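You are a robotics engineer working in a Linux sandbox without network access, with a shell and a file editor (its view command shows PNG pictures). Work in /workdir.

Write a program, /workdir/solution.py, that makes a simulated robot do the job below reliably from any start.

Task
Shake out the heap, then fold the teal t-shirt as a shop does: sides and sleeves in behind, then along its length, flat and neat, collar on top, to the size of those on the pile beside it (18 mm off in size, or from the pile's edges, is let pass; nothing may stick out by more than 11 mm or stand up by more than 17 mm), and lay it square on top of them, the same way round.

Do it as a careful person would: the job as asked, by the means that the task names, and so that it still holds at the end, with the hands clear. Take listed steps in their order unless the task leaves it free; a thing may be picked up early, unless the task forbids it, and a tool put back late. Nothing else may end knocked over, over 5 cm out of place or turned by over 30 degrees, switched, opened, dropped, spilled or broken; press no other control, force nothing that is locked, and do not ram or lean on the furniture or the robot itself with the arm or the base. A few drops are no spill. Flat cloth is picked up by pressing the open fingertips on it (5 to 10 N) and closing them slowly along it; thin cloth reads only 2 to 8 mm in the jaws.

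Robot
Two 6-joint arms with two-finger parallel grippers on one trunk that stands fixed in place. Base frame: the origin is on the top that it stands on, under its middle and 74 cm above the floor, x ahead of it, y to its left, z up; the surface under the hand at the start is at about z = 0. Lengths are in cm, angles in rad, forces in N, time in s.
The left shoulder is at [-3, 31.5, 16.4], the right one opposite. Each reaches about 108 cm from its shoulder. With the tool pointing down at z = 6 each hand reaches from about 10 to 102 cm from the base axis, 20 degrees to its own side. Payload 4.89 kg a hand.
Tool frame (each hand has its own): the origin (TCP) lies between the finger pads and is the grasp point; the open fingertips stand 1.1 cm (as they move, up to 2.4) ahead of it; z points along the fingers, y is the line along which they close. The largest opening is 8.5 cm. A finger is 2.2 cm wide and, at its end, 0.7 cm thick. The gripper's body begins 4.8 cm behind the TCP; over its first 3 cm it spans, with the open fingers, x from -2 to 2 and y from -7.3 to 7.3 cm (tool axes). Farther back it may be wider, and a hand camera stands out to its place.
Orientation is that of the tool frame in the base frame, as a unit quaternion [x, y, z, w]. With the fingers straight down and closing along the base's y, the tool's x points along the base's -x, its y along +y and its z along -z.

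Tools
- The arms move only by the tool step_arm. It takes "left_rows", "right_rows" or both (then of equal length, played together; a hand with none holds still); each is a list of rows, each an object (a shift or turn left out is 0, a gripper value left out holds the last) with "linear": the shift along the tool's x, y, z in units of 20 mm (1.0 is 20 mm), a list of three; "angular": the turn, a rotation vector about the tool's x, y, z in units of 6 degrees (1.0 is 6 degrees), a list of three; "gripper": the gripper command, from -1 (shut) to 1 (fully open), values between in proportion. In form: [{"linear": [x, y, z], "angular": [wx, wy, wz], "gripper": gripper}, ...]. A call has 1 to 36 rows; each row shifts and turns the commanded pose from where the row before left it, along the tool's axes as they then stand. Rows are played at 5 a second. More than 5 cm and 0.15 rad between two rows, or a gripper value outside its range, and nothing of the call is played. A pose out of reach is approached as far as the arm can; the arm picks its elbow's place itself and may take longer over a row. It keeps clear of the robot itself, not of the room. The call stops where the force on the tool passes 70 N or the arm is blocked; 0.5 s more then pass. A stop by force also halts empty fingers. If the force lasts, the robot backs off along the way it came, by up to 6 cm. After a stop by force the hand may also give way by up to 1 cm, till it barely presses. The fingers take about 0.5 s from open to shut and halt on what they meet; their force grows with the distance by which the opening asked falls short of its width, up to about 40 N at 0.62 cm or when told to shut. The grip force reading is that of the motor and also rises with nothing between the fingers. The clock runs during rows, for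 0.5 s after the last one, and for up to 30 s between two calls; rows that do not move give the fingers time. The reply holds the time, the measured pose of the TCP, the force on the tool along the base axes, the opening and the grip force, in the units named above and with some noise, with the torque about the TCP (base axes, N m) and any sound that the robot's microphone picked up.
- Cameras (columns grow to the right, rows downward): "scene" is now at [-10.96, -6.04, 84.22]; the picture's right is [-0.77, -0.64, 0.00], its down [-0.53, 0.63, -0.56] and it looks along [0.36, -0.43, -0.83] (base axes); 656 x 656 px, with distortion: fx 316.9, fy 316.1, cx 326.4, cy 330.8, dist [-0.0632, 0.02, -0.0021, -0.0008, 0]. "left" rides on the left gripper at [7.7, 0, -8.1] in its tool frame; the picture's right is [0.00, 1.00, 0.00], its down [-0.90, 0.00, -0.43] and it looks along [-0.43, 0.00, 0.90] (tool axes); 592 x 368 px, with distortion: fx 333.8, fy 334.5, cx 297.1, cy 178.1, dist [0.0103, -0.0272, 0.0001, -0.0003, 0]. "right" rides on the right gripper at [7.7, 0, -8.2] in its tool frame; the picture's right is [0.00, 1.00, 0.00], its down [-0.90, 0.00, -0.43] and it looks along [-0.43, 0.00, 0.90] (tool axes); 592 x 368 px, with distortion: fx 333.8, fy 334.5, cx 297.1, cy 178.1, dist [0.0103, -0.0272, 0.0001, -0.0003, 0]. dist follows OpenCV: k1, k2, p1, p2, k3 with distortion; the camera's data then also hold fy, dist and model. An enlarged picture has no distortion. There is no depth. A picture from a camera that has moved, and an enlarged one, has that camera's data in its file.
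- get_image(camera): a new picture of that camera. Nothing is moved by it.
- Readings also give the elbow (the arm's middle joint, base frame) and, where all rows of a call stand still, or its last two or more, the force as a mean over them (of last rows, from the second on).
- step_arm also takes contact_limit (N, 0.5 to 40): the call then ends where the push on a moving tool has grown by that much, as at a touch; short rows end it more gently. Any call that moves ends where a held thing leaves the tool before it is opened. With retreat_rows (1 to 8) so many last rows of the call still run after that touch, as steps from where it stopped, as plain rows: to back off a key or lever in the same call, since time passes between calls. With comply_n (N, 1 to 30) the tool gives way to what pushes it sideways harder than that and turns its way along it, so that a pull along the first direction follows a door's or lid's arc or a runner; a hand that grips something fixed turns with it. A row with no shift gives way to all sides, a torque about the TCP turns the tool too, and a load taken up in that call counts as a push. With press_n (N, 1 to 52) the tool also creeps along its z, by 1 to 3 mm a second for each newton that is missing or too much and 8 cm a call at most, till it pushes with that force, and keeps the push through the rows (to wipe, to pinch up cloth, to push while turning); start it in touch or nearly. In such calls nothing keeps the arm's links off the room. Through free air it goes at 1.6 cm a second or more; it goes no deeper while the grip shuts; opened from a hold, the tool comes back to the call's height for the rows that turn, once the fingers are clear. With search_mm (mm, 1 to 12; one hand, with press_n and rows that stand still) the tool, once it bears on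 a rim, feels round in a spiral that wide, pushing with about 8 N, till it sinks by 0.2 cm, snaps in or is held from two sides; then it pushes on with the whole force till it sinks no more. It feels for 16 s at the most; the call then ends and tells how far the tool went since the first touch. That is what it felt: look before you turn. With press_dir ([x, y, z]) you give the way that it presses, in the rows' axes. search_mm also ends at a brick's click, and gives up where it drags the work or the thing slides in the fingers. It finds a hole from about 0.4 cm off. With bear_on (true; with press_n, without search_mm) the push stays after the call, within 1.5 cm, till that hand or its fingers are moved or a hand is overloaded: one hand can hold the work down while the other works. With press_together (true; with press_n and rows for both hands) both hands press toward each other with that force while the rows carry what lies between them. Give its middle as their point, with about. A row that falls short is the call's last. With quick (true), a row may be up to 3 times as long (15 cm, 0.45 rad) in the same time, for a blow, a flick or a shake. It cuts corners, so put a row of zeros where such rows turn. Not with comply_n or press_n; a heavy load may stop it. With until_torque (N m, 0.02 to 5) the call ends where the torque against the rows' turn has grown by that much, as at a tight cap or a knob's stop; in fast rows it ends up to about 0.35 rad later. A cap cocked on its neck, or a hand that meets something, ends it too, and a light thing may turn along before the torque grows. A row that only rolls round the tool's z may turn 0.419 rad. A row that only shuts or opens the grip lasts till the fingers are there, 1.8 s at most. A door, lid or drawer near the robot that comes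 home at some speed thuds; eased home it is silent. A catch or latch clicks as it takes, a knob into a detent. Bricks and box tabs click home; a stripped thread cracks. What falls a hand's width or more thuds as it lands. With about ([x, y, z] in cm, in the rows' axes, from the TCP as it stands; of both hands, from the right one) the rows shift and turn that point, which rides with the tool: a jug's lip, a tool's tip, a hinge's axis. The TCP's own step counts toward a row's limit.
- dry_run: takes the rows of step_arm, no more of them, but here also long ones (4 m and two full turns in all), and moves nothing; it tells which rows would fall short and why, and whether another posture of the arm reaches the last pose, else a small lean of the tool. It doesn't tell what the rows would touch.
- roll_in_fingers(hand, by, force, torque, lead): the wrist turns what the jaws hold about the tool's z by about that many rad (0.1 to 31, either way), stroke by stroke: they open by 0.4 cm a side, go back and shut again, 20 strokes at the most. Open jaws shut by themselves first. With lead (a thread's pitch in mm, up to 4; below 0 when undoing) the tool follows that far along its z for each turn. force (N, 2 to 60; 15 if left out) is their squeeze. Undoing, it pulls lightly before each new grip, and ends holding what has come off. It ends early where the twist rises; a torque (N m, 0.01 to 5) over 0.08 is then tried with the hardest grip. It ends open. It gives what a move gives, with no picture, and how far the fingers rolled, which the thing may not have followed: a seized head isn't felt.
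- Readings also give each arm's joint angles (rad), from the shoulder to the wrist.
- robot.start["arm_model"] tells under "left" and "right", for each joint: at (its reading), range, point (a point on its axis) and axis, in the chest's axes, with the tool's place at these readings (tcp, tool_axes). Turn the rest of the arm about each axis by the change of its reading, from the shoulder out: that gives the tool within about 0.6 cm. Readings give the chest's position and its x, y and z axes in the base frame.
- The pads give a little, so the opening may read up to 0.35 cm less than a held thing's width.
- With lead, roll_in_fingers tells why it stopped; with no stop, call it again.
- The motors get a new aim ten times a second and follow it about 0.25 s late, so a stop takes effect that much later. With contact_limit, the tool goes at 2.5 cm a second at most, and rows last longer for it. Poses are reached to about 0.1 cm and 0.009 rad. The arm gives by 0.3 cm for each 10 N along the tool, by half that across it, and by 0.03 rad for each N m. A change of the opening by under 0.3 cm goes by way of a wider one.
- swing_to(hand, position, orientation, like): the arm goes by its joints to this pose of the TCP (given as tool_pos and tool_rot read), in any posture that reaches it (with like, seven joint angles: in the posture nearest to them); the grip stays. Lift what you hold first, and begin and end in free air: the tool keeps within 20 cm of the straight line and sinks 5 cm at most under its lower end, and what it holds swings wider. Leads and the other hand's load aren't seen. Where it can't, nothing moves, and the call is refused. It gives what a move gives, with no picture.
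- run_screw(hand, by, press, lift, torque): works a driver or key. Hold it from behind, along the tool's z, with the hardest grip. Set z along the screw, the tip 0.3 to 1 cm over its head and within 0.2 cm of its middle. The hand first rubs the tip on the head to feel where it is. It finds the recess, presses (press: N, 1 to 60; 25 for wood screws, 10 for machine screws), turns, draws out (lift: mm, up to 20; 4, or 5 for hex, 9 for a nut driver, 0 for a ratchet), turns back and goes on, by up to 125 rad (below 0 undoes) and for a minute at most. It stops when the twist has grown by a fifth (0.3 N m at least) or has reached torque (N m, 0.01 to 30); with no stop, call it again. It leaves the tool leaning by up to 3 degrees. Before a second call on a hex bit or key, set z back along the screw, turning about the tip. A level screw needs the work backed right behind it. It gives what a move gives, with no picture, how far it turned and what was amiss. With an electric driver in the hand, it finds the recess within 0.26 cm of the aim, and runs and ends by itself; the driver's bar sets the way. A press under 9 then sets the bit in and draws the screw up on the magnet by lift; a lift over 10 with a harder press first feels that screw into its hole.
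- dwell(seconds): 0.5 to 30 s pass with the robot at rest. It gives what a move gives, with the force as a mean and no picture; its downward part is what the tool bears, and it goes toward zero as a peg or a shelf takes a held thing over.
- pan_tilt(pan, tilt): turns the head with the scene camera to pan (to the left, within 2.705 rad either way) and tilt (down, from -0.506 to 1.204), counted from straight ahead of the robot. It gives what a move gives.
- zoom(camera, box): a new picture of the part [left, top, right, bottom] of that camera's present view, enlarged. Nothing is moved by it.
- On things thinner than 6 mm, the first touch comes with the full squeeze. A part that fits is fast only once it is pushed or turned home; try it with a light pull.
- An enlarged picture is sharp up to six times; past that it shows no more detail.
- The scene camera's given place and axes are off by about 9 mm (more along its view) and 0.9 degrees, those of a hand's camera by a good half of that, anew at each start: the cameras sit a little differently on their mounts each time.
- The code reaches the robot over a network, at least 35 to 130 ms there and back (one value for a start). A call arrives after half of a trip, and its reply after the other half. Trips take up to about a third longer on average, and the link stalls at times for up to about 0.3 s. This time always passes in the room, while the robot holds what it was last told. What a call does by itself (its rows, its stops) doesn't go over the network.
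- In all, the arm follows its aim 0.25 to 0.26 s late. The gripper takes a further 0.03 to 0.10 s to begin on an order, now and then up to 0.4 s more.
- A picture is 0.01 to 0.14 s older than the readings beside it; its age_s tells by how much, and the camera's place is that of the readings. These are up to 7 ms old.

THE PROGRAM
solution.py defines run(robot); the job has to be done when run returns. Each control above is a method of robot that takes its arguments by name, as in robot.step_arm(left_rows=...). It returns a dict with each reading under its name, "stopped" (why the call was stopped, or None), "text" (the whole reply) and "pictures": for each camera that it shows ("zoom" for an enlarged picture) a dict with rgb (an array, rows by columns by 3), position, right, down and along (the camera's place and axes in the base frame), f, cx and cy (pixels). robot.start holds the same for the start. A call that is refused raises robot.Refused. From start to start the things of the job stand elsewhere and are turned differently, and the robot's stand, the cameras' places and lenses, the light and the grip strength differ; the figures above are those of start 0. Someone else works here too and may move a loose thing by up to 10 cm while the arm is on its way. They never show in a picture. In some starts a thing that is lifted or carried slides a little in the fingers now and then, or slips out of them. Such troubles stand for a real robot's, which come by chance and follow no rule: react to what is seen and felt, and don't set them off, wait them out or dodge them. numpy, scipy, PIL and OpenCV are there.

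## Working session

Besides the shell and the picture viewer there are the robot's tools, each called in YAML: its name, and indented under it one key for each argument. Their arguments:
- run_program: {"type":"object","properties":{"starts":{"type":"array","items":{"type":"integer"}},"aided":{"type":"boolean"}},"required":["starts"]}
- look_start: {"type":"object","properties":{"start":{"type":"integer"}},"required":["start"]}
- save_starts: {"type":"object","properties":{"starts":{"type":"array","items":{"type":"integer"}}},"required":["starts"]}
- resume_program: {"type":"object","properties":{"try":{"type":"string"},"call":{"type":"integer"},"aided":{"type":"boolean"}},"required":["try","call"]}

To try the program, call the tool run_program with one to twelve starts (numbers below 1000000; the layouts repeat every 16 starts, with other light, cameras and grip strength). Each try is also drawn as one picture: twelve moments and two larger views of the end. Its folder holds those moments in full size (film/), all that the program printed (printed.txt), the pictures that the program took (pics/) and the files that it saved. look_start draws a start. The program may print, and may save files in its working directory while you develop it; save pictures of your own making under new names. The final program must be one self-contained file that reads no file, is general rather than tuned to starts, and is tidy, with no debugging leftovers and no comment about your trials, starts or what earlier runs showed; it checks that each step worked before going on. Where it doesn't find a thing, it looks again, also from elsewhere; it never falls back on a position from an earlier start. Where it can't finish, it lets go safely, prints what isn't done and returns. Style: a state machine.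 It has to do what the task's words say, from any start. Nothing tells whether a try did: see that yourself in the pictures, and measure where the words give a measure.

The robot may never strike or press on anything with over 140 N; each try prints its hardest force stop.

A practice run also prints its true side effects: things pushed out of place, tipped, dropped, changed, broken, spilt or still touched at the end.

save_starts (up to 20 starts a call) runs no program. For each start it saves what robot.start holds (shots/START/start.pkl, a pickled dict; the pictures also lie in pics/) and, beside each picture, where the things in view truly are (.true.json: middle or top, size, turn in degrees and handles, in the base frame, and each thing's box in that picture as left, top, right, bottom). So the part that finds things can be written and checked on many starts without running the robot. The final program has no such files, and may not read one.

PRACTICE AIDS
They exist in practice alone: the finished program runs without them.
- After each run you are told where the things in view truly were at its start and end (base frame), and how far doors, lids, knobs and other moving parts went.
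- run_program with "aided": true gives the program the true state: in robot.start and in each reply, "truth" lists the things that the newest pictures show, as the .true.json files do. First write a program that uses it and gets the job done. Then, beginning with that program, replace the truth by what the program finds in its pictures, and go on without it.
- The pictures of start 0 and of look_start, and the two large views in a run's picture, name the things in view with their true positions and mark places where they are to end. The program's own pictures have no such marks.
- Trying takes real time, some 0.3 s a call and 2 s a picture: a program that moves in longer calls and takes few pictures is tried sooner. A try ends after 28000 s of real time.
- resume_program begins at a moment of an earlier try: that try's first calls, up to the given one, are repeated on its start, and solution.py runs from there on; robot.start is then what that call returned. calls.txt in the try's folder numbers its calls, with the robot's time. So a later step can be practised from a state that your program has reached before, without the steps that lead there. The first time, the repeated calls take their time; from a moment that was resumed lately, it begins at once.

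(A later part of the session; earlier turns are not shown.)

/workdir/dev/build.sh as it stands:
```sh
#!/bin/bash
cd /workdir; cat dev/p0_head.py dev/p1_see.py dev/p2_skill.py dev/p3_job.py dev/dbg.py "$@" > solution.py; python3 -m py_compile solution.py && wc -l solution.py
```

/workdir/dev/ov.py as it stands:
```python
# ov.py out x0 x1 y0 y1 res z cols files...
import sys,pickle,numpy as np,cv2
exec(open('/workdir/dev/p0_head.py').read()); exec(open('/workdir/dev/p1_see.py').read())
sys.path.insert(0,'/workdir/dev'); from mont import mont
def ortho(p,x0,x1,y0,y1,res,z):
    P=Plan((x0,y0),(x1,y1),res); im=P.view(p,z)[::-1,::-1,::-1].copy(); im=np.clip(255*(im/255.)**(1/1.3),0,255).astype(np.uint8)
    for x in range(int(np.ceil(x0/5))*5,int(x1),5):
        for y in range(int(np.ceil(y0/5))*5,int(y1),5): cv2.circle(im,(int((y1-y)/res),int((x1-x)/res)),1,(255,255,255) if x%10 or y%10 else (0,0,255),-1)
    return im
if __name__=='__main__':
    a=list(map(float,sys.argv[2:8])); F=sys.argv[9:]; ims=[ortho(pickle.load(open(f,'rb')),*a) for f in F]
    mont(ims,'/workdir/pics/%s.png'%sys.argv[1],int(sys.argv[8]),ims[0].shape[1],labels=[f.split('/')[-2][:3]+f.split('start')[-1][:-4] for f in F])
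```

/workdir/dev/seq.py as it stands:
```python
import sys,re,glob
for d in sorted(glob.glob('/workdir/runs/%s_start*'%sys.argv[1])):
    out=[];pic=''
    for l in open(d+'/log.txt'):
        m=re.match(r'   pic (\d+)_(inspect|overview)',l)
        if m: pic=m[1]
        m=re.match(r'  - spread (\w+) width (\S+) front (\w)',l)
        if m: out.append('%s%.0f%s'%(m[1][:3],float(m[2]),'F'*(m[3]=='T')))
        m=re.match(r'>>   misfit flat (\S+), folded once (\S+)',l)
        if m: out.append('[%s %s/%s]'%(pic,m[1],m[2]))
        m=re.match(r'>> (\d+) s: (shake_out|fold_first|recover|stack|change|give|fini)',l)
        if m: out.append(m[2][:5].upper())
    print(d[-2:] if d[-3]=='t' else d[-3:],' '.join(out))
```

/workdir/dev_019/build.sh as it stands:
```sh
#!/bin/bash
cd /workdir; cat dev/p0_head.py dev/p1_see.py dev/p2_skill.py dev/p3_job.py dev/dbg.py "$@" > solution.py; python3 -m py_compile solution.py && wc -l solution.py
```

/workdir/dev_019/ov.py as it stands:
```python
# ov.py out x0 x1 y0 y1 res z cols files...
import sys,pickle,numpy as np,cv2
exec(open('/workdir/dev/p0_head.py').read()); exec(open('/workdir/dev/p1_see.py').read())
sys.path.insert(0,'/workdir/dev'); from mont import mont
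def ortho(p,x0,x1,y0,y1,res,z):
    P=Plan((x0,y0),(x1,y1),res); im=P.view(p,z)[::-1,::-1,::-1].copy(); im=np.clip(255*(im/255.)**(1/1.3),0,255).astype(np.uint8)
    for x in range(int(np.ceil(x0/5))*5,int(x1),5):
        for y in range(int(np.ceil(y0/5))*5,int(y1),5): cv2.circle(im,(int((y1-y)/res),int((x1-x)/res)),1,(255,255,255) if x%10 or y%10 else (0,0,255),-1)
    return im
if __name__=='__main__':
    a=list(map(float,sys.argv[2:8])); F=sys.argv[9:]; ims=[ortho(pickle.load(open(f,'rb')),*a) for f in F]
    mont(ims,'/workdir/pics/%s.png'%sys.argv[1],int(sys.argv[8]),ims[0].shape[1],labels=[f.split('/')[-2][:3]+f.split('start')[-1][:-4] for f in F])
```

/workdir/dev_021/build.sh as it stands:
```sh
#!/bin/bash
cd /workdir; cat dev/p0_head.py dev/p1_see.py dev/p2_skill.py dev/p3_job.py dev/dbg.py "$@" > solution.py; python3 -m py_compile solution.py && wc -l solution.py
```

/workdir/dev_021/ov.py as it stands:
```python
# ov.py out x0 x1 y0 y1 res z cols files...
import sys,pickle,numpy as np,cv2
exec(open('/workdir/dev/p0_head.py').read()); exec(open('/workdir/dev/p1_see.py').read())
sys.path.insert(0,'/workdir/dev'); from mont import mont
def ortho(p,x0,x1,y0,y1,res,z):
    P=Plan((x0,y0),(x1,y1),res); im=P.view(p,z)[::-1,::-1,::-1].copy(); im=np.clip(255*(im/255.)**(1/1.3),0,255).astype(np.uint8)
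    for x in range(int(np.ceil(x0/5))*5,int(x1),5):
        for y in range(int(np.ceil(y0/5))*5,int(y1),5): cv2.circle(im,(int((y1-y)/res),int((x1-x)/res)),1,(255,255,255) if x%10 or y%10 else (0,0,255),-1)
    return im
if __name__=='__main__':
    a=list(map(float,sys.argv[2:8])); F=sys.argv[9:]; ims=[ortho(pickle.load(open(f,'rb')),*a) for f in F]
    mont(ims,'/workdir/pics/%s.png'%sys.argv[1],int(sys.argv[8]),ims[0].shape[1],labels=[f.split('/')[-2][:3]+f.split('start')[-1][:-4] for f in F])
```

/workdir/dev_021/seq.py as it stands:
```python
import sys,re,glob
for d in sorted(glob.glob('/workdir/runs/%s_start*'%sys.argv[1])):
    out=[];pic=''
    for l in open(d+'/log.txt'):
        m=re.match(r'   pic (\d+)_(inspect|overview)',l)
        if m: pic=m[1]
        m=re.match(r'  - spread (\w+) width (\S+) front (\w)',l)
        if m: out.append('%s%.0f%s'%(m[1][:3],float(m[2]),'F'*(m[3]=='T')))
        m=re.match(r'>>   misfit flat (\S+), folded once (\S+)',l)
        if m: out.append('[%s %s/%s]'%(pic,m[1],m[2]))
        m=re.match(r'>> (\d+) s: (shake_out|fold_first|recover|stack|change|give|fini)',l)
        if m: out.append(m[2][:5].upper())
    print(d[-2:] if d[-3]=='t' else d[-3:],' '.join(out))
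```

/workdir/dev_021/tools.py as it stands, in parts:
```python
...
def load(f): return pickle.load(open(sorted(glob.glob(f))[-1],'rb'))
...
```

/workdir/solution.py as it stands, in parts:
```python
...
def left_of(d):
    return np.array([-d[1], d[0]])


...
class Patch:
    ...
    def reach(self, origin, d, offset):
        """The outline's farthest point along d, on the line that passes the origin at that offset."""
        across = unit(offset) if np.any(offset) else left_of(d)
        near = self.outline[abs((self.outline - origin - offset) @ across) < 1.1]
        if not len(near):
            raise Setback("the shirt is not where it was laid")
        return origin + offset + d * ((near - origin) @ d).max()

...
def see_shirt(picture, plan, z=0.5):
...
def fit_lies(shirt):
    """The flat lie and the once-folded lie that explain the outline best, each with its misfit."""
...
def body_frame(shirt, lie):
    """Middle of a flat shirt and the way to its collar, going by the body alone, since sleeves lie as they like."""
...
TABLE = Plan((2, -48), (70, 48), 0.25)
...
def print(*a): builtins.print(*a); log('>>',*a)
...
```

View /workdir/pics/hemlays.png

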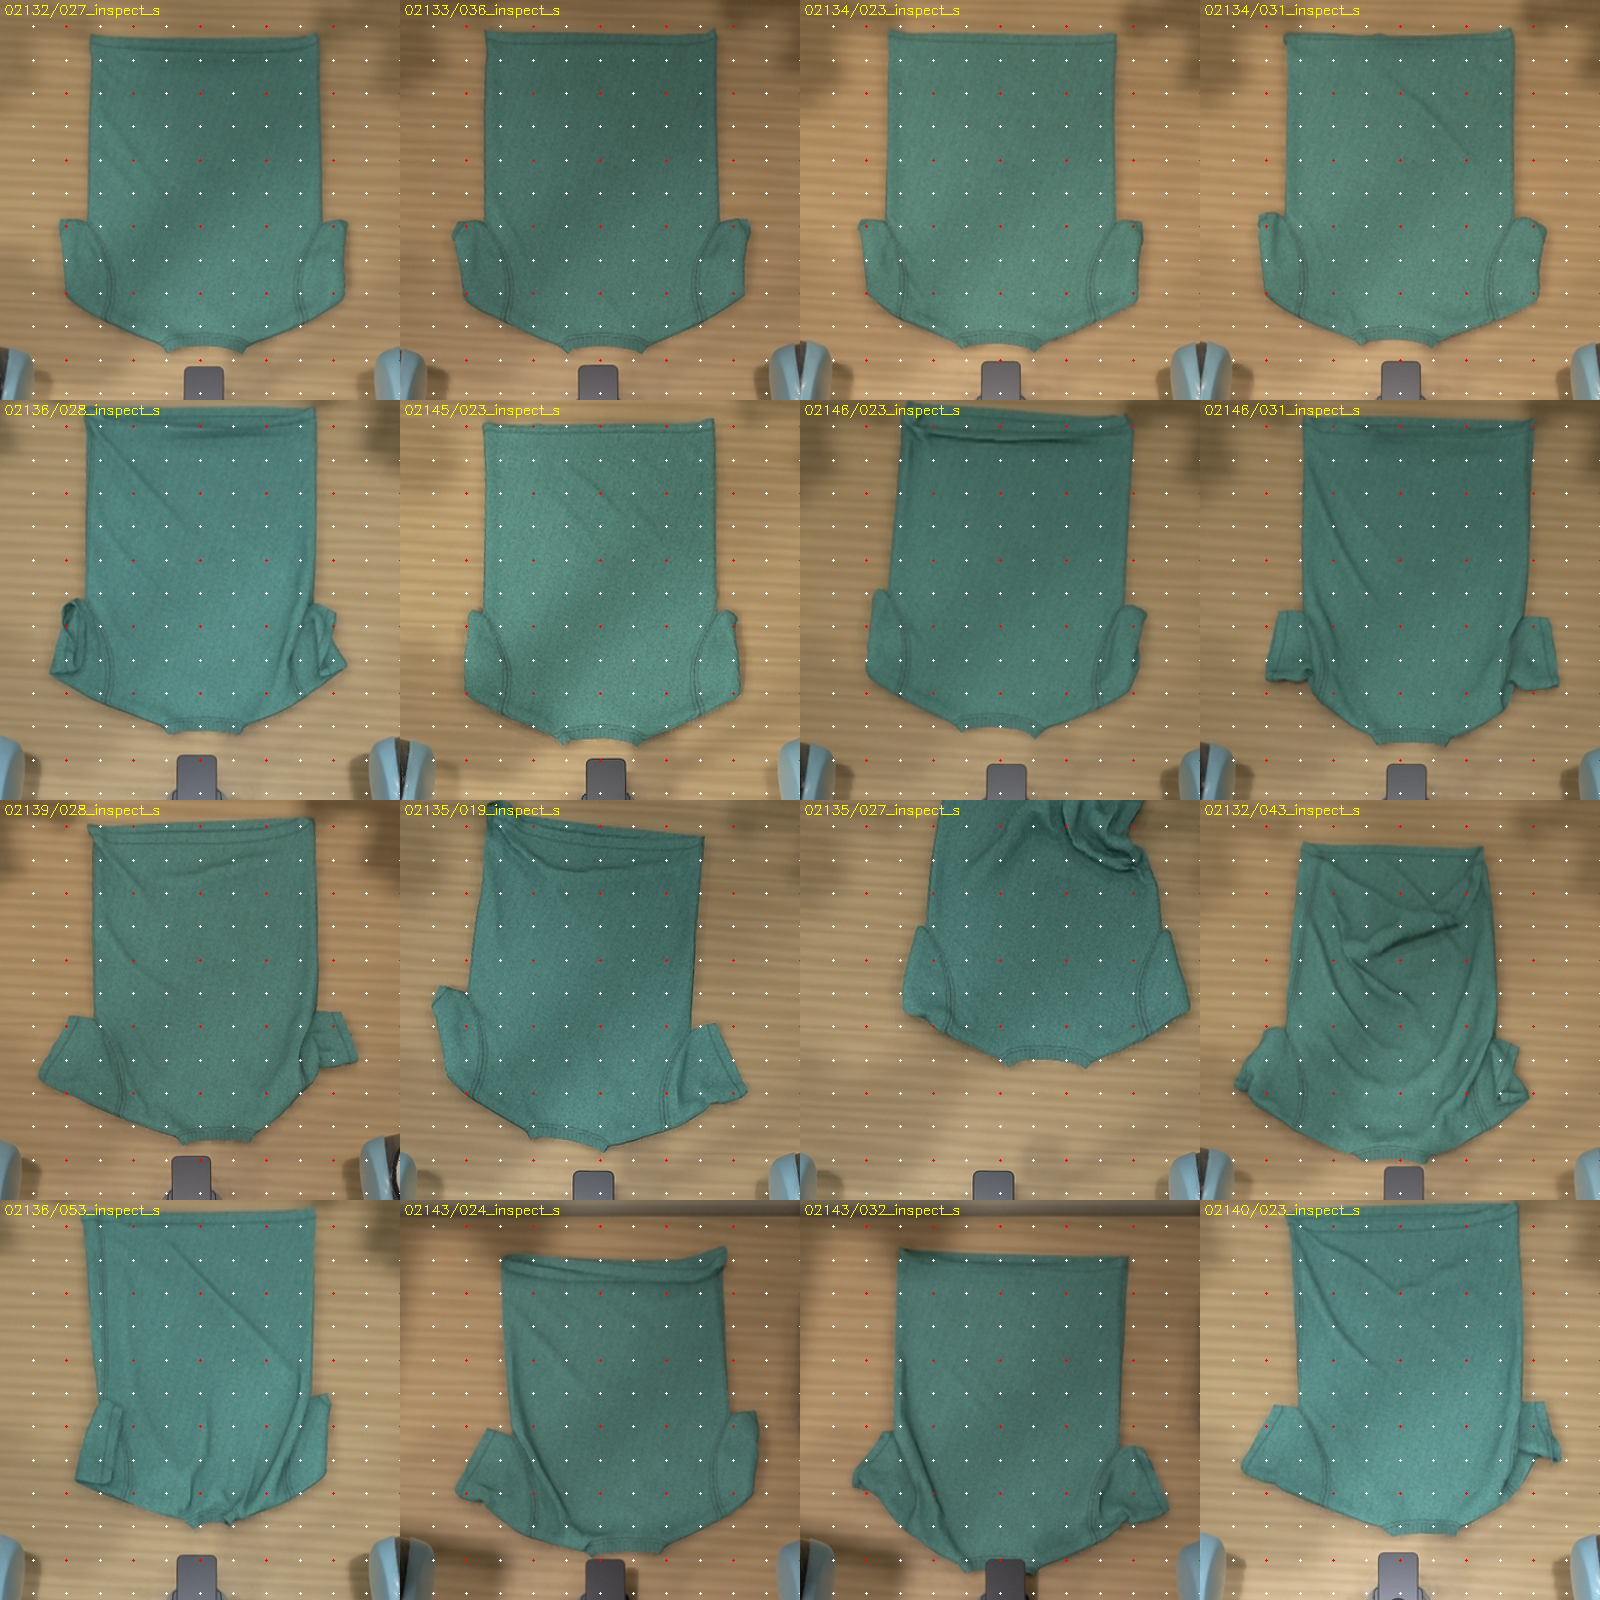

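```bash
cd /workdir; fs=""; for p in 32/030 32/031 32/034 32/035 33/039 33/040 33/043 33/044 45/026 45/027 45/030 45/031 36/031 36/032 36/035 36/036; do fs="$fs $(ls runs/021_start${p}_*.pkl)"; done; python3 dev/ov.py held 4 64 -30 30 0.15 0.8 4 $fs; for s in 32 33 45 36; do grep 'excess\|first fold\|setback' runs/021_start$s/log.txt | head -4|tr '\n' ' '; echo; done
```

```text
  - excess 0.08 >>   first fold 0.1 from its line, slope 0.002, bulge 0.2 >>   setback: the shirt is not where it was laid 
  - excess -0.23 >>   first fold 0.1 from its line, slope -0.009, bulge 0.1 >>   setback: the shirt is not where it was laid 
  - excess -25.20 >>   first fold 0.2 from its line, slope 0.002, bulge 0.2 >>   setback: the shirt is not where it was laid   - excess 0.88 
  - excess 0.78 >>   first fold -0.8 from its line, slope -0.024, bulge 0.2 >>   setback: the shirt is not where it was laid 
```

View /workdir/pics/held.png

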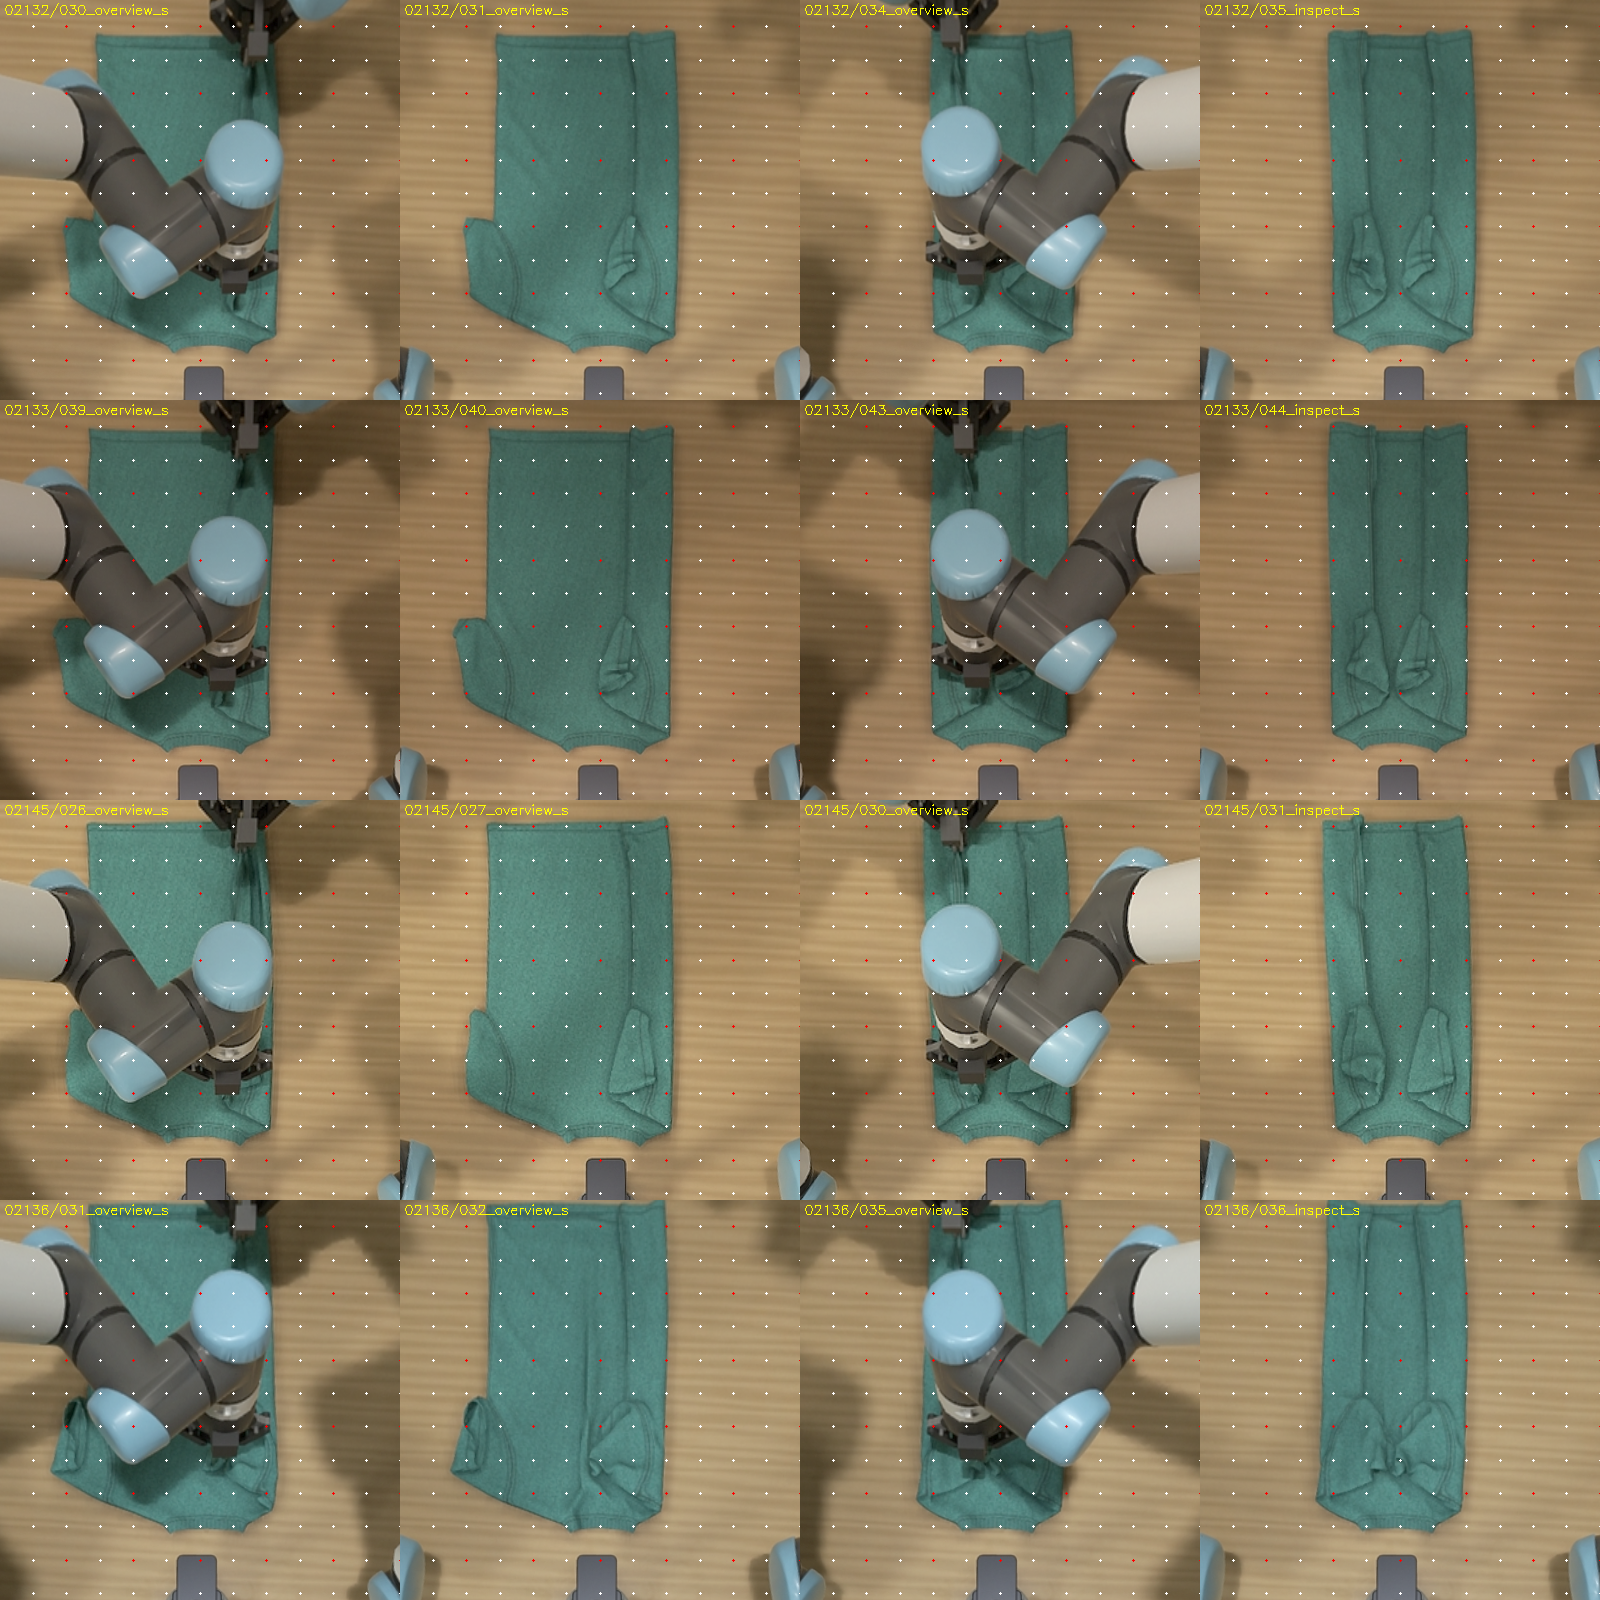

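```bash
cd /workdir; dev/build.sh >/dev/null; cat > dev/t5.py <<'E'
import sys,glob,pickle,os; sys.path.insert(0,'/workdir'); os.chdir('/tmp')
from solution import *
for f in sorted(glob.glob('/workdir/runs/02[01]_*/*_inspect_s.pkl')):
    p=pickle.load(open(f,'rb')); sh=see_shirt(p,TABLE)
    if sh is None or sh.area<1450: continue
    (fm,flat),_=fit_lies(sh)
    if fm>1.2: continue
    c,a=body_frame(sh,flat)
    if a[0]>-0.9: continue
    outs=[s*left_of(a) for s in(1,-1)]
    def ext(d,o):
        try: return (sh.reach(c,d,o)-c)@d
        except Setback: return 0
    r=lambda v:' '.join('%.1f'%x for x in v)
    builtins.print(f[14:17],f[23:29],'%.2f'%fm,'A%.0f'%sh.area,*['| s '+r([ext(o,v*a) for v in(-20,-12,-4,1)])+' sh '+r([ext(a,u*o) for u in(8.3,12,16,19)])+' sl %.1f'%((sh.outline-c)@o).max() for o in outs],'| hem',r([ext(-a,u*outs[0]) for u in(14,0,-14)]),'neck %.1f'%ext(a,0*a))
E
python3 dev/t5.py
```

```text
020 21/026 0.19 A1765 | s 17.5 17.4 17.4 17.4 sh 24.0 22.4 20.6 19.2 sl 22.3 | s 17.6 17.4 17.5 17.6 sh 23.5 21.8 19.9 18.3 sl 25.9 | hem 24.2 24.3 24.4 neck 23.8
020 22/019 0.84 A1577 | s 16.0 16.0 15.9 16.0 sh 23.3 21.0 16.3 14.5 sl 21.7 | s 17.3 17.1 16.4 15.5 sh 21.7 19.3 16.9 14.8 sl 21.9 | hem 23.9 24.3 23.6 neck 24.5
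020 22/031 0.02 A1818 | s 17.5 17.5 17.5 17.6 sh 23.4 21.9 20.4 18.8 sl 26.7 | s 17.4 17.4 17.7 17.7 sh 23.2 21.8 20.3 18.8 sl 26.7 | hem 24.3 24.2 24.3 neck 24.2
020 22/053 1.02 A1533 | s 16.2 16.4 16.5 16.6 sh 22.7 21.6 20.1 18.6 sl 20.5 | s 14.4 15.8 16.5 17.7 sh 22.5 20.4 14.3 10.0 sl 19.7 | hem 24.4 23.7 25.3 neck 23.9
020 26/053 0.60 A1609 | s 17.0 16.8 16.6 16.4 sh 22.2 20.6 18.2 15.5 sl 22.3 | s 16.8 16.8 17.0 16.9 sh 22.0 20.7 18.6 17.2 sl 21.8 | hem 23.7 23.8 23.9 neck 23.5
020 28/023 0.03 A1820 | s 17.5 17.6 17.6 17.6 sh 23.7 22.4 20.8 19.2 sl 27.0 | s 17.8 17.7 17.6 17.5 sh 23.1 21.1 19.7 18.1 sl 26.5 | hem 24.1 24.1 24.3 neck 23.7
020 28/048 0.17 A1756 | s 17.7 17.4 17.4 17.4 sh 22.9 21.5 19.9 18.3 sl 25.7 | s 17.4 17.2 17.2 17.1 sh 23.8 22.2 20.3 18.2 sl 22.8 | hem 24.2 24.2 24.0 neck 23.9
021 32/027 0.45 A1657 | s 17.2 17.2 17.4 17.4 sh 22.3 20.7 19.0 17.5 sl 21.2 | s 16.8 17.3 17.3 17.3 sh 22.0 20.5 18.8 17.0 sl 21.8 | hem 23.8 23.5 23.7 neck 22.5
021 32/043 1.11 A1504 | s 15.7 16.7 17.5 17.6 sh 23.7 21.6 19.2 17.7 sl 22.7 | s 12.8 13.3 13.6 13.7 sh 21.2 19.7 17.4 15.7 sl 21.4 | hem 24.0 23.9 15.7 neck 23.5
021 33/036 0.31 A1696 | s 17.3 17.3 17.5 17.5 sh 23.0 21.2 19.5 17.7 sl 22.3 | s 17.2 17.5 17.5 17.5 sh 22.5 21.0 19.2 17.7 sl 22.2 | hem 23.5 23.8 24.0 neck 23.0
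021 34/023 0.51 A1634 | s 17.1 16.7 17.1 17.1 sh 22.3 21.0 18.9 17.7 sl 21.1 | s 16.9 16.8 17.0 17.2 sh 22.4 20.7 18.9 17.0 sl 21.1 | hem 23.6 23.4 23.6 neck 22.6
021 34/031 0.54 A1628 | s 17.1 16.9 16.9 16.9 sh 21.8 20.3 19.0 17.5 sl 21.7 | s 16.9 16.8 17.1 17.1 sh 22.1 20.6 18.8 17.1 sl 21.1 | hem 24.0 23.2 23.7 neck 22.1
021 34/039 0.47 A1651 | s 17.1 17.2 17.3 17.2 sh 22.1 20.7 19.0 17.6 sl 21.1 | s 16.9 17.1 17.2 17.3 sh 22.4 20.8 19.2 17.6 sl 21.7 | hem 23.8 23.5 23.5 neck 22.3
021 34/047 0.55 A1631 | s 17.4 17.1 17.1 17.0 sh 21.6 20.3 18.7 17.4 sl 21.4 | s 16.6 16.9 17.2 17.3 sh 22.0 20.6 19.0 17.3 sl 21.7 | hem 24.1 23.5 22.9 neck 22.1
021 35/019 0.45 A1683 | s 15.3 15.5 16.0 16.3 sh 23.5 22.0 20.0 18.1 sl 26.0 | s 17.5 17.1 17.4 17.3 sh 22.3 20.7 18.9 16.7 sl 22.3 | hem 24.1 23.9 25.7 neck 23.5
021 35/027 1.16 A1488 | s 5.9 12.5 16.8 17.5 sh 24.2 21.8 20.1 17.9 sl 22.5 | s 15.4 16.7 17.4 17.6 sh 22.8 21.5 19.7 17.9 sl 20.7 | hem 17.4 21.2 20.5 neck 23.4
021 35/040 0.35 A1678 | s 17.1 17.2 17.0 16.8 sh 23.1 21.3 18.2 15.5 sl 22.4 | s 17.7 17.1 17.0 17.0 sh 22.7 20.8 19.3 17.6 sl 24.6 | hem 23.8 24.1 24.0 neck 23.9
021 36/028 0.38 A1696 | s 17.3 17.0 17.0 16.9 sh 23.1 21.8 19.4 17.4 sl 21.6 | s 16.9 17.0 17.1 17.3 sh 22.9 21.4 19.9 18.6 sl 22.7 | hem 23.9 24.2 24.4 neck 24.3
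021 36/053 0.91 A1538 | s 17.1 16.7 16.6 16.3 sh 21.8 20.6 18.4 15.9 sl 19.0 | s 17.4 16.8 16.6 16.0 sh 21.4 19.8 18.5 17.2 sl 19.2 | hem 23.6 23.3 23.7 neck 23.4
021 39/028 0.47 A1642 | s 17.0 16.9 16.8 16.7 sh 22.4 19.6 15.8 13.6 sl 22.2 | s 16.1 16.7 16.7 16.9 sh 22.3 20.9 19.0 17.6 sl 25.7 | hem 23.9 23.9 23.8 neck 23.7
021 39/040 0.34 A1666 | s 16.7 16.6 16.6 16.5 sh 22.5 21.1 18.8 17.0 sl 24.4 | s 17.1 16.5 16.9 16.9 sh 22.3 20.9 19.0 17.1 sl 24.6 | hem 23.8 23.9 23.8 neck 23.9
021 40/023 0.33 A1714 | s 16.6 16.8 16.8 16.4 sh 23.8 21.9 19.0 14.4 sl 21.7 | s 17.5 17.3 17.0 17.0 sh 23.2 21.6 19.9 18.6 sl 25.9 | hem 24.1 24.3 24.3 neck 24.8
021 41/034 0.25 A1708 | s 17.0 16.7 16.8 16.6 sh 23.5 21.6 19.3 16.9 sl 24.9 | s 17.3 17.2 17.3 17.3 sh 22.0 21.1 19.7 18.3 sl 24.3 | hem 24.0 24.2 23.8 neck 24.2
021 43/024 0.96 A1544 | s 16.7 16.9 17.0 21.3 sh 20.3 18.6 16.7 14.8 sl 21.5 | s 16.2 16.1 15.8 15.5 sh 20.1 19.0 17.6 15.0 sl 24.0 | hem 23.6 22.8 23.9 neck 21.0
021 43/032 0.40 A1650 | s 17.3 17.0 16.8 17.0 sh 22.0 20.4 18.5 15.9 sl 24.6 | s 17.1 17.0 17.0 16.8 sh 22.5 20.4 17.8 14.1 sl 22.8 | hem 24.0 23.8 23.8 neck 22.1
021 45/023 0.42 A1677 | s 17.2 17.2 17.1 17.3 sh 23.1 21.6 19.9 18.4 sl 20.8 | s 17.3 17.1 17.4 17.4 sh 22.8 21.0 19.5 18.0 sl 20.5 | hem 24.1 23.7 23.8 neck 23.1
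021 45/048 0.20 A1713 | s 16.2 16.4 16.4 16.4 sh 23.0 21.7 19.8 18.0 sl 25.8 | s 17.0 17.1 17.1 17.1 sh 22.1 20.6 18.8 17.6 sl 25.4 | hem 23.8 23.8 23.9 neck 23.7
021 46/023 0.42 A1692 | s 17.3 17.4 17.6 17.7 sh 23.2 21.5 19.7 17.7 sl 21.2 | s 17.3 17.4 17.6 17.7 sh 23.1 21.6 19.8 18.5 sl 20.2 | hem 24.2 24.0 23.9 neck 23.3
021 46/031 0.49 A1657 | s 17.2 16.9 16.8 16.7 sh 23.3 21.2 16.6 16.1 sl 21.8 | s 17.1 16.9 17.0 16.8 sh 22.9 20.8 17.3 15.7 sl 22.0 | hem 24.1 24.0 24.0 neck 24.5
```

```bash
cd /workdir; python3 dev/seq.py 020 | cut -c1-330; diff <(sed -n '/def spread/,/def change_hands/p' dev_020/p3_job.py) <(sed -n '/def spread/,/def change_hands/p' dev/p3_job.py); diff <(sed -n '/def spread/,/def change_hands/p' runs/020_start22/solution.py) <(sed -n '/def spread/,/def change_hands/p' dev/p3_job.py)
```

```text
16 SHAKE SHAKE cor53 [015 0.90/0.27] cuf53 [019 1.85/0.13] hem33F RECOV RECOV SHAKE SHAKE cor49F [032 2.72/0.13] hem33F RECOV RECOV RECOV GIVE
19 SHAKE SHAKE cor46 [014 2.88/0.34] hem23 [018 2.31/0.34] sid39 RECOV [022 3.10/0.69] RECOV [024 3.11/0.69] RECOV [026 3.24/0.67] RECOV [028 3.11/0.69] SHAKE RECOV [032 3.96/0.73] GIVE
21 SHAKE SHAKE cor49F [015 2.76/0.14] RECOV [018 2.92/0.20] cuf54 [022 2.07/0.09] hem33 [026 0.19/0.05] FOLD_ RECOV [038 3.29/1.31] SHAKE cor54 [043 3.31/0.44] RECOV [044 3.32/0.44] sid38 [048 2.65/1.07] SHAKE cor53 [053 1.92/0.25] hem32F RECOV SHAKE SHAKE cor53 GIVE
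22 SHAKE SHAKE cor49F [015 3.41/0.35] hem27 [019 0.84/0.38] sid39 [023 0.89/0.35] cuf53 [027 2.20/0.11] hem34 [031 0.02/0.02] FOLD_ RECOV [040 3.25/0.41] sid39 [044 1.83/0.11] SHAKE cor53 [049 2.98/0.12] hem31 [053 1.02/0.32] sid39 GIVE
26 SHAKE RECOV SHAKE SHAKE RECOV SHAKE SHAKE cor51F [033 1.27/0.10] RECOV [036 1.28/0.09] sid39 [040 0.66/0.28] SHAKE cor52 [045 2.86/0.12] cuf53 [049 2.30/0.08] hem32 [053 0.60/0.23] sid39 GIVE
28 SHAKE SHAKE cor54 [015 2.51/0.06] cuf53 [019 2.10/0.08] hem34 [023 0.03/0.02] FOLD_ RECOV [035 3.76/1.35] SHAKE cor52 [040 1.53/0.13] cuf51 [044 1.97/0.12] hem32 [048 0.17/0.05] FOLD_ RECOV [057 3.04/0.34] sid39 GIVE
42c42,43
<         worker.both((x, 22), drop + 3, -90, lean=(0, -28), step=9).wait(2).both((x, 22), drop, -90, lean=(0, -28))
---
>         worker.both((x, 7), drop + 3, -90, lean=(0, -12), step=9).wait(2).both((x, 7), drop, -90, lean=(0, -12))
>         worker.both((x, 17), drop - 11, -90, lean=(0, -26), step=6)
42c42,43
<         worker.both((x, 22), drop + 3, -90, lean=(0, -28), step=9).wait(2).both((x, 22), drop, -90, lean=(0, -28))
---
>         worker.both((x, 7), drop + 3, -90, lean=(0, -12), step=9).wait(2).both((x, 7), drop, -90, lean=(0, -12))
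>         worker.both((x, 17), drop - 11, -90, lean=(0, -26), step=6)
```

```bash
cd /workdir; fs=""; for p in 33/053 40/054 41/025 42/044 32/024 33/033 34/020 45/020 46/020 36/050; do fs="$fs $(ls runs/021_start${p}_*.pkl)"; done; fs="$fs $(ls runs/021_start33/*overview_s.pkl | tail -1) $(ls runs/021_start46/*overview_s.pkl | tail -1)"; python3 dev/ov.py across 4 66 -34 40 0.17 0.8 4 $fs; grep -B3 -A22 ': change_hands' runs/021_start41/log.txt | head -5; for s in 40 41 42; do grep -B16 ': change_hands' runs/021_start$s/log.txt | grep -v pic | head -16| cut -c1-200; done
```

```text
#72 release<lay_across t 124.4 r1649 | 51.5 -16.2 1.1 F -0.8 -0.3 0.4 o0.23 g36 | 20.4 -15.8 1.1 F 1.1 0.8 -0.1 o0.16 g37
#73 release<lay_across t 126.6 r1676 | 51.5 -20.1 9.1 F -0.5 0.5 -0.6 o3.04 g0 | 20.3 -19.7 9.1 F -0.2 -1.1 0.5 o2.98 g1
#74 park<lay_across t 128.5 r1701 | 46.3 20.2 42.3 F 0.8 -0.1 -0.3 o8.54 g0 | 46.0 -20.1 41.8 F -0.8 -0.4 0.1 o8.51 g0
>> 128 s: change_hands
   pic 024_overview_s #75
  - aim left [-2.4 -0.2] 0.08
  - aim right [-2.  -0.2] 0.08
#158 pinch<take_pair t 261.7 r2773 | 25.9 14.6 0.3 F -0.7 0.4 -0.2 o3.62 g0 | 26.1 -15.0 0.3 F 0.4 -1.0 -0.6 o3.54 g0
#159 pinch<take_pair t 263.5 r2791 | 27.6 14.6 0.3 F -0.4 0.1 3.3 o0.16 g25 | 27.7 -14.9 0.2 F -0.7 0.3 4.8 o0.3 g25
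>> 264 s: spread
#160 spread<run t 265.6 r2820 | 35.9 13.5 56.8 F 0.0 -1.2 -1.3 o0.16 g25 | 35.6 -13.6 56.8 F 0.1 0.4 -0.7 o0.24 g25
#161 spread<run t 268.1 r2841 | 36.0 16.7 56.8 F -0.1 -2.4 0.0 o0.16 g24 | 36.0 -16.9 56.9 F -0.2 2.0 -0.3 o0.24 g25
    ! stopped in row 9 (left hand): the force on the tool changed by as much as was asked; the commanded pose now lies on the row's line, as far along as the tool got
#162 shake<spread t 270.9 r2870 | 35.9 16.2 57.0 F -0.1 -1.7 -0.4 o0.16 g25 | 36.1 -16.2 56.7 F 0.0 1.9 -1.0 o0.27 g25
  - spread hem width 32.60 front True
#164 release<lay_across t 276.2 r2931 | 52.1 -16.0 1.3 F -1.5 -0.4 0.3 o0.16 g25 | 19.8 -15.9 1.4 F 0.9 0.7 0.2 o0.27 g25
#165 release<lay_across t 278.4 r2954 | 52.1 -20.0 9.3 F -0.4 -0.8 -1.5 o2.95 g0 | 19.9 -19.9 9.2 F 0.0 0.6 -0.9 o3.01 g0
#166 park<lay_across t 281.3 r2973 | 46.1 19.9 42.0 F 0.1 -0.3 -0.7 o8.46 g0 | 46.0 -20.1 42.2 F 0.2 0.2 -0.3 o8.48 g0
>> 281 s: change_hands
  - aim left [ 1.4 -0.6] 0.10
  - aim right [1.8 1.2] 0.06
#66 pinch<take_pair t 109.3 r1467 | 55.8 22.9 0.4 F 0.0 -0.3 0.2 o3.61 g0 | 28.3 13.8 0.5 F -0.1 -0.5 0.1 o3.61 g0
#67 pinch<take_pair t 111.3 r1493 | 55.5 21.2 0.2 F -0.6 -1.0 10.1 o0.29 g37 | 29.0 12.4 0.2 F -0.8 0.6 8.0 o0.16 g37
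>> 111 s: spread
#68 spread<run t 113.9 r1531 | 35.9 13.4 56.9 F -0.4 -0.4 0.0 o0.29 g37 | 36.0 -13.4 56.9 F -0.7 0.9 -1.3 o0.16 g37
#69 spread<run t 116.0 r1554 | 35.9 16.1 56.8 F 0.4 -3.1 -0.1 o0.29 g37 | 35.8 -16.2 56.8 F -0.7 3.3 -1.1 o0.16 g37
    ! stopped in row 8 (left hand): the force on the tool changed by as much as was asked; the commanded pose now lies on the row's line, as far along as the tool got
#70 shake<spread t 118.7 r1582 | 36.2 15.7 57.1 F 0.7 -1.5 -0.2 o0.29 g37 | 35.9 -15.7 57.0 F 0.3 1.9 -0.1 o0.16 g37
  - spread hem width 31.33 front True
#72 release<lay_across t 124.4 r1649 | 51.5 -16.2 1.1 F -0.8 -0.3 0.4 o0.23 g36 | 20.4 -15.8 1.1 F 1.1 0.8 -0.1 o0.16 g37
#73 release<lay_across t 126.6 r1676 | 51.5 -20.1 9.1 F -0.5 0.5 -0.6 o3.04 g0 | 20.3 -19.7 9.1 F -0.2 -1.1 0.5 o2.98 g1
#74 park<lay_across t 128.5 r1701 | 46.3 20.2 42.3 F 0.8 -0.1 -0.3 o8.54 g0 | 46.0 -20.1 41.8 F -0.8 -0.4 0.1 o8.51 g0
>> 128 s: change_hands
  - aim left [-1.4 -1.6] 0.08
  - aim right [-1.2 -0.6] 0.11
#140 pinch<take_pair t 243.0 r2744 | 24.0 16.9 0.6 F -0.4 -0.3 0.3 o3.7 g0 | 24.2 -13.1 0.4 F 0.0 0.0 1.1 o3.62 g0
#141 pinch<take_pair t 244.6 r2762 | 25.7 16.8 0.2 F -2.1 0.2 4.4 o0.14 g23 | 25.8 -13.1 0.3 F 0.5 0.3 2.8 o0.37 g23
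>> 245 s: spread
#142 spread<run t 247.0 r2794 | 35.8 13.6 57.0 F 0.5 0.3 -0.1 o0.14 g23 | 35.6 -13.2 57.0 F -0.1 0.4 -0.2 o0.3 g23
#143 spread<run t 249.5 r2815 | 36.1 16.5 56.9 F -0.4 -2.6 -0.1 o0.14 g23 | 36.0 -16.9 56.8 F 0.5 3.4 0.1 o0.3 g23
    ! stopped in row 10 (left hand): the force on the tool changed by as much as was asked; the commanded pose now lies on the row's line, as far along as the tool got
#144 shake<spread t 252.7 r2839 | 36.0 16.4 56.9 F -0.6 -1.4 0.1 o0.14 g23 | 36.8 -15.5 57.2 F -0.1 1.1 -0.5 o0.3 g22
  - spread hem width 32.40 front True
#146 release<lay_across t 258.0 r2904 | 51.7 -16.5 0.9 F -1.6 0.0 -0.3 o0.14 g23 | 19.4 -15.9 1.0 F 2.3 -0.4 0.7 o0.3 g23
#147 release<lay_across t 260.4 r2932 | 51.3 -20.4 9.2 F 0.3 1.0 0.1 o3.0 g1 | 19.5 -20.0 9.4 F 1.5 -0.7 -0.1 o3.05 g0
#148 park<lay_across t 264.0 r2960 | 46.7 20.4 42.4 F -1.4 -0.6 -0.5 o8.52 g0 | 45.7 -20.2 41.7 F -0.8 0.0 -0.2 o8.54 g0
>> 264 s: change_hands
```

View /workdir/pics/across.png

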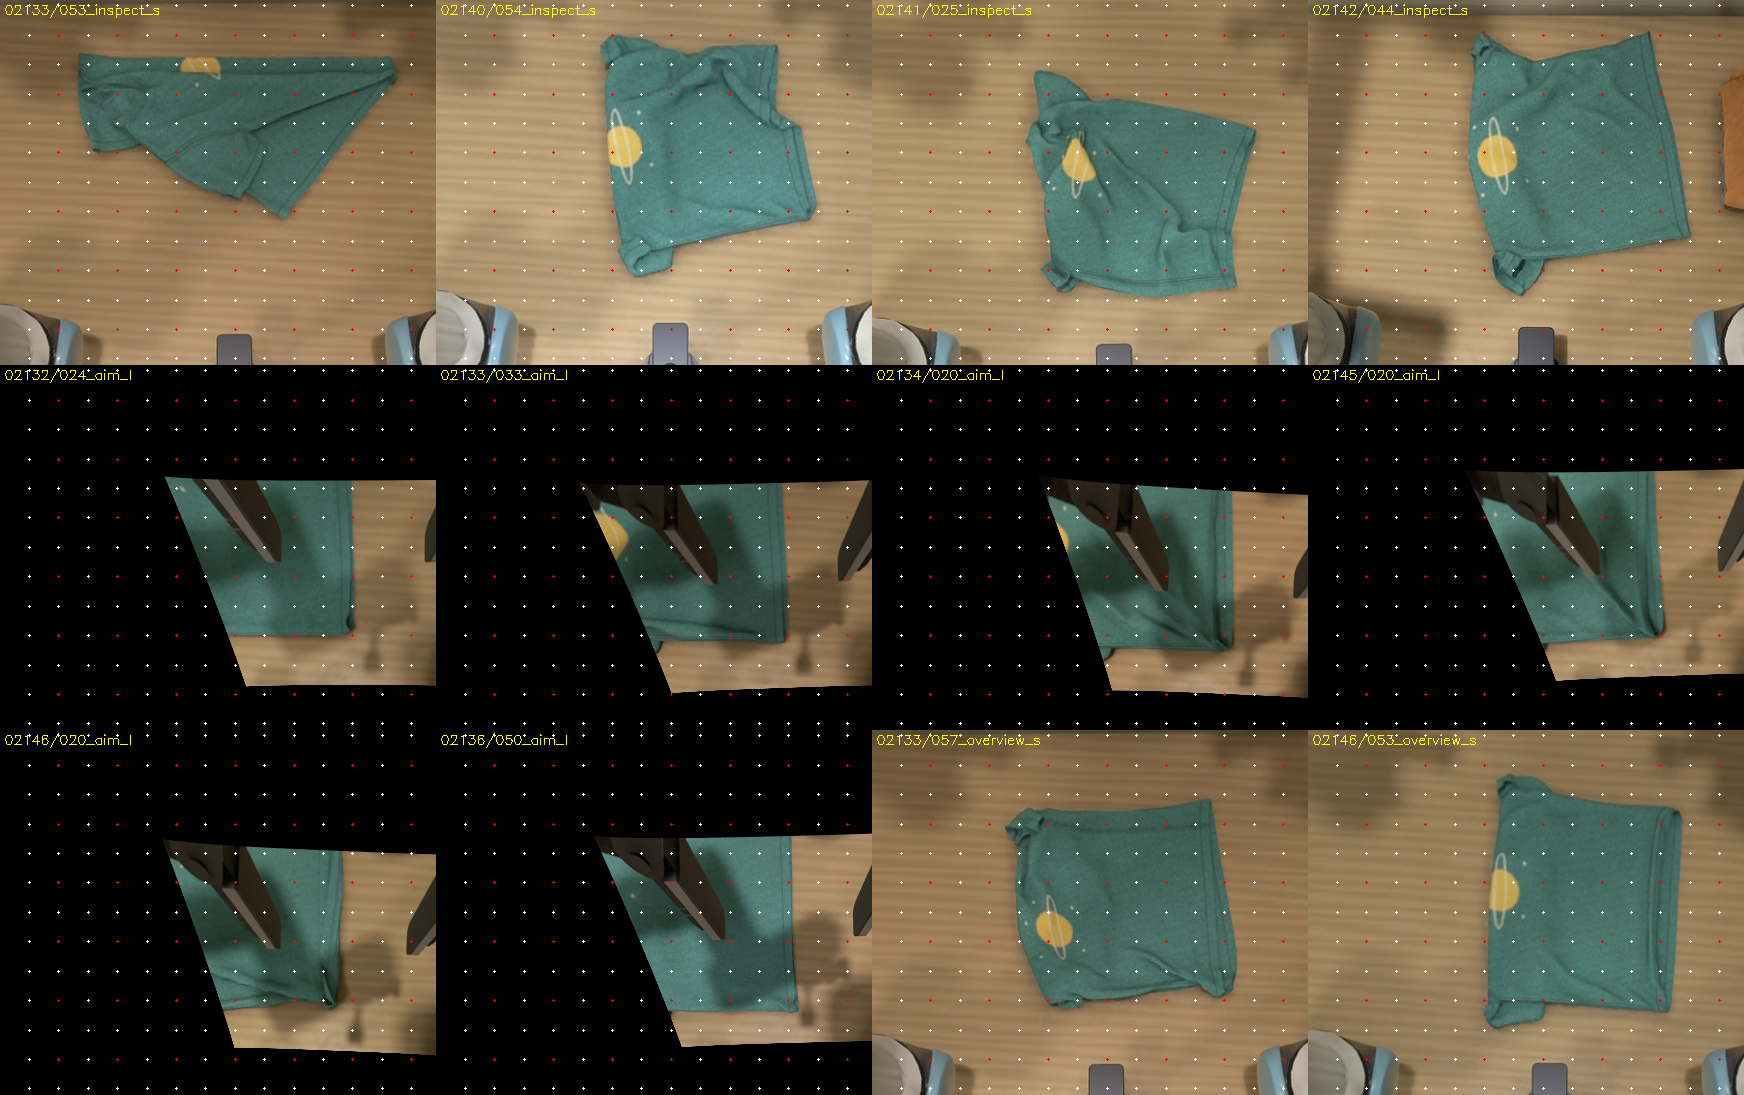

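```bash
cd /workdir; fs=""; for p in 42/015 42/019 42/025 42/030 42/035 42/049 43/015 43/020 43/048 33/019 41/015 46/035 46/040 33/048 45/035 40/036; do fs="$fs $(ls runs/021_start${p}_*.pkl)"; done; python3 dev/ov.py lays 2 66 -36 36 0.17 0.8 4 $fs; grep -B6 -A3 'did not get' runs/021_start42/log.txt | grep -v pic | cut -c1-220 | head -24
```

```text
#59 park<lay_ahead t 97.3 r1344 | 46.0 19.9 42.2 F 0.4 -0.1 -1.2 o8.48 g0 | 46.0 -20.2 42.1 F 1.1 -1.1 0.6 o8.52 g0
>> 97 s: inspect
>>   misfit flat 1.04, folded once 0.62
#61 locate<pinch t 101.3 r1351 | 53.4 -15.9 18.1 F -0.4 -0.7 0.6 o8.48 g0 | 29.0 -19.5 13.9 F -0.8 -0.2 0.1 o8.52 g0
    ! left hand out of reach, approached as far as the arm can: row 5 (row 5: the arm would meet the other arm; short by 6.2 cm and 0.017 rad)
>>   setback: a hand did not get where it was sent
>> 101 s: recover
#62 let_go<recover t 103.3 r1353 | 53.3 -15.7 23.8 F -0.2 0.4 -1.0 o4.03 g0 | 29.1 -19.5 17.7 F 0.0 -0.1 -0.8 o3.99 g0
    ! right hand out of reach, approached as far as the arm can: row 5 (row 5: the arm would meet the other arm; short by 2.2 cm and 0.017 rad)
>>   setback: a hand did not get where it was sent
>> 103 s: recover
#63 let_go<recover t 104.9 r1354 | 53.2 -15.8 29.7 F -0.5 -0.9 -0.4 o4.03 g0 | 29.1 -19.3 23.8 F -1.2 0.3 0.1 o3.99 g0
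#64 park<let_go t 107.1 r1355 | 46.3 20.4 41.7 F -0.1 0.6 0.9 o8.47 g0 | 45.9 -20.2 41.8 F -0.7 0.5 0.4 o8.53 g0
```

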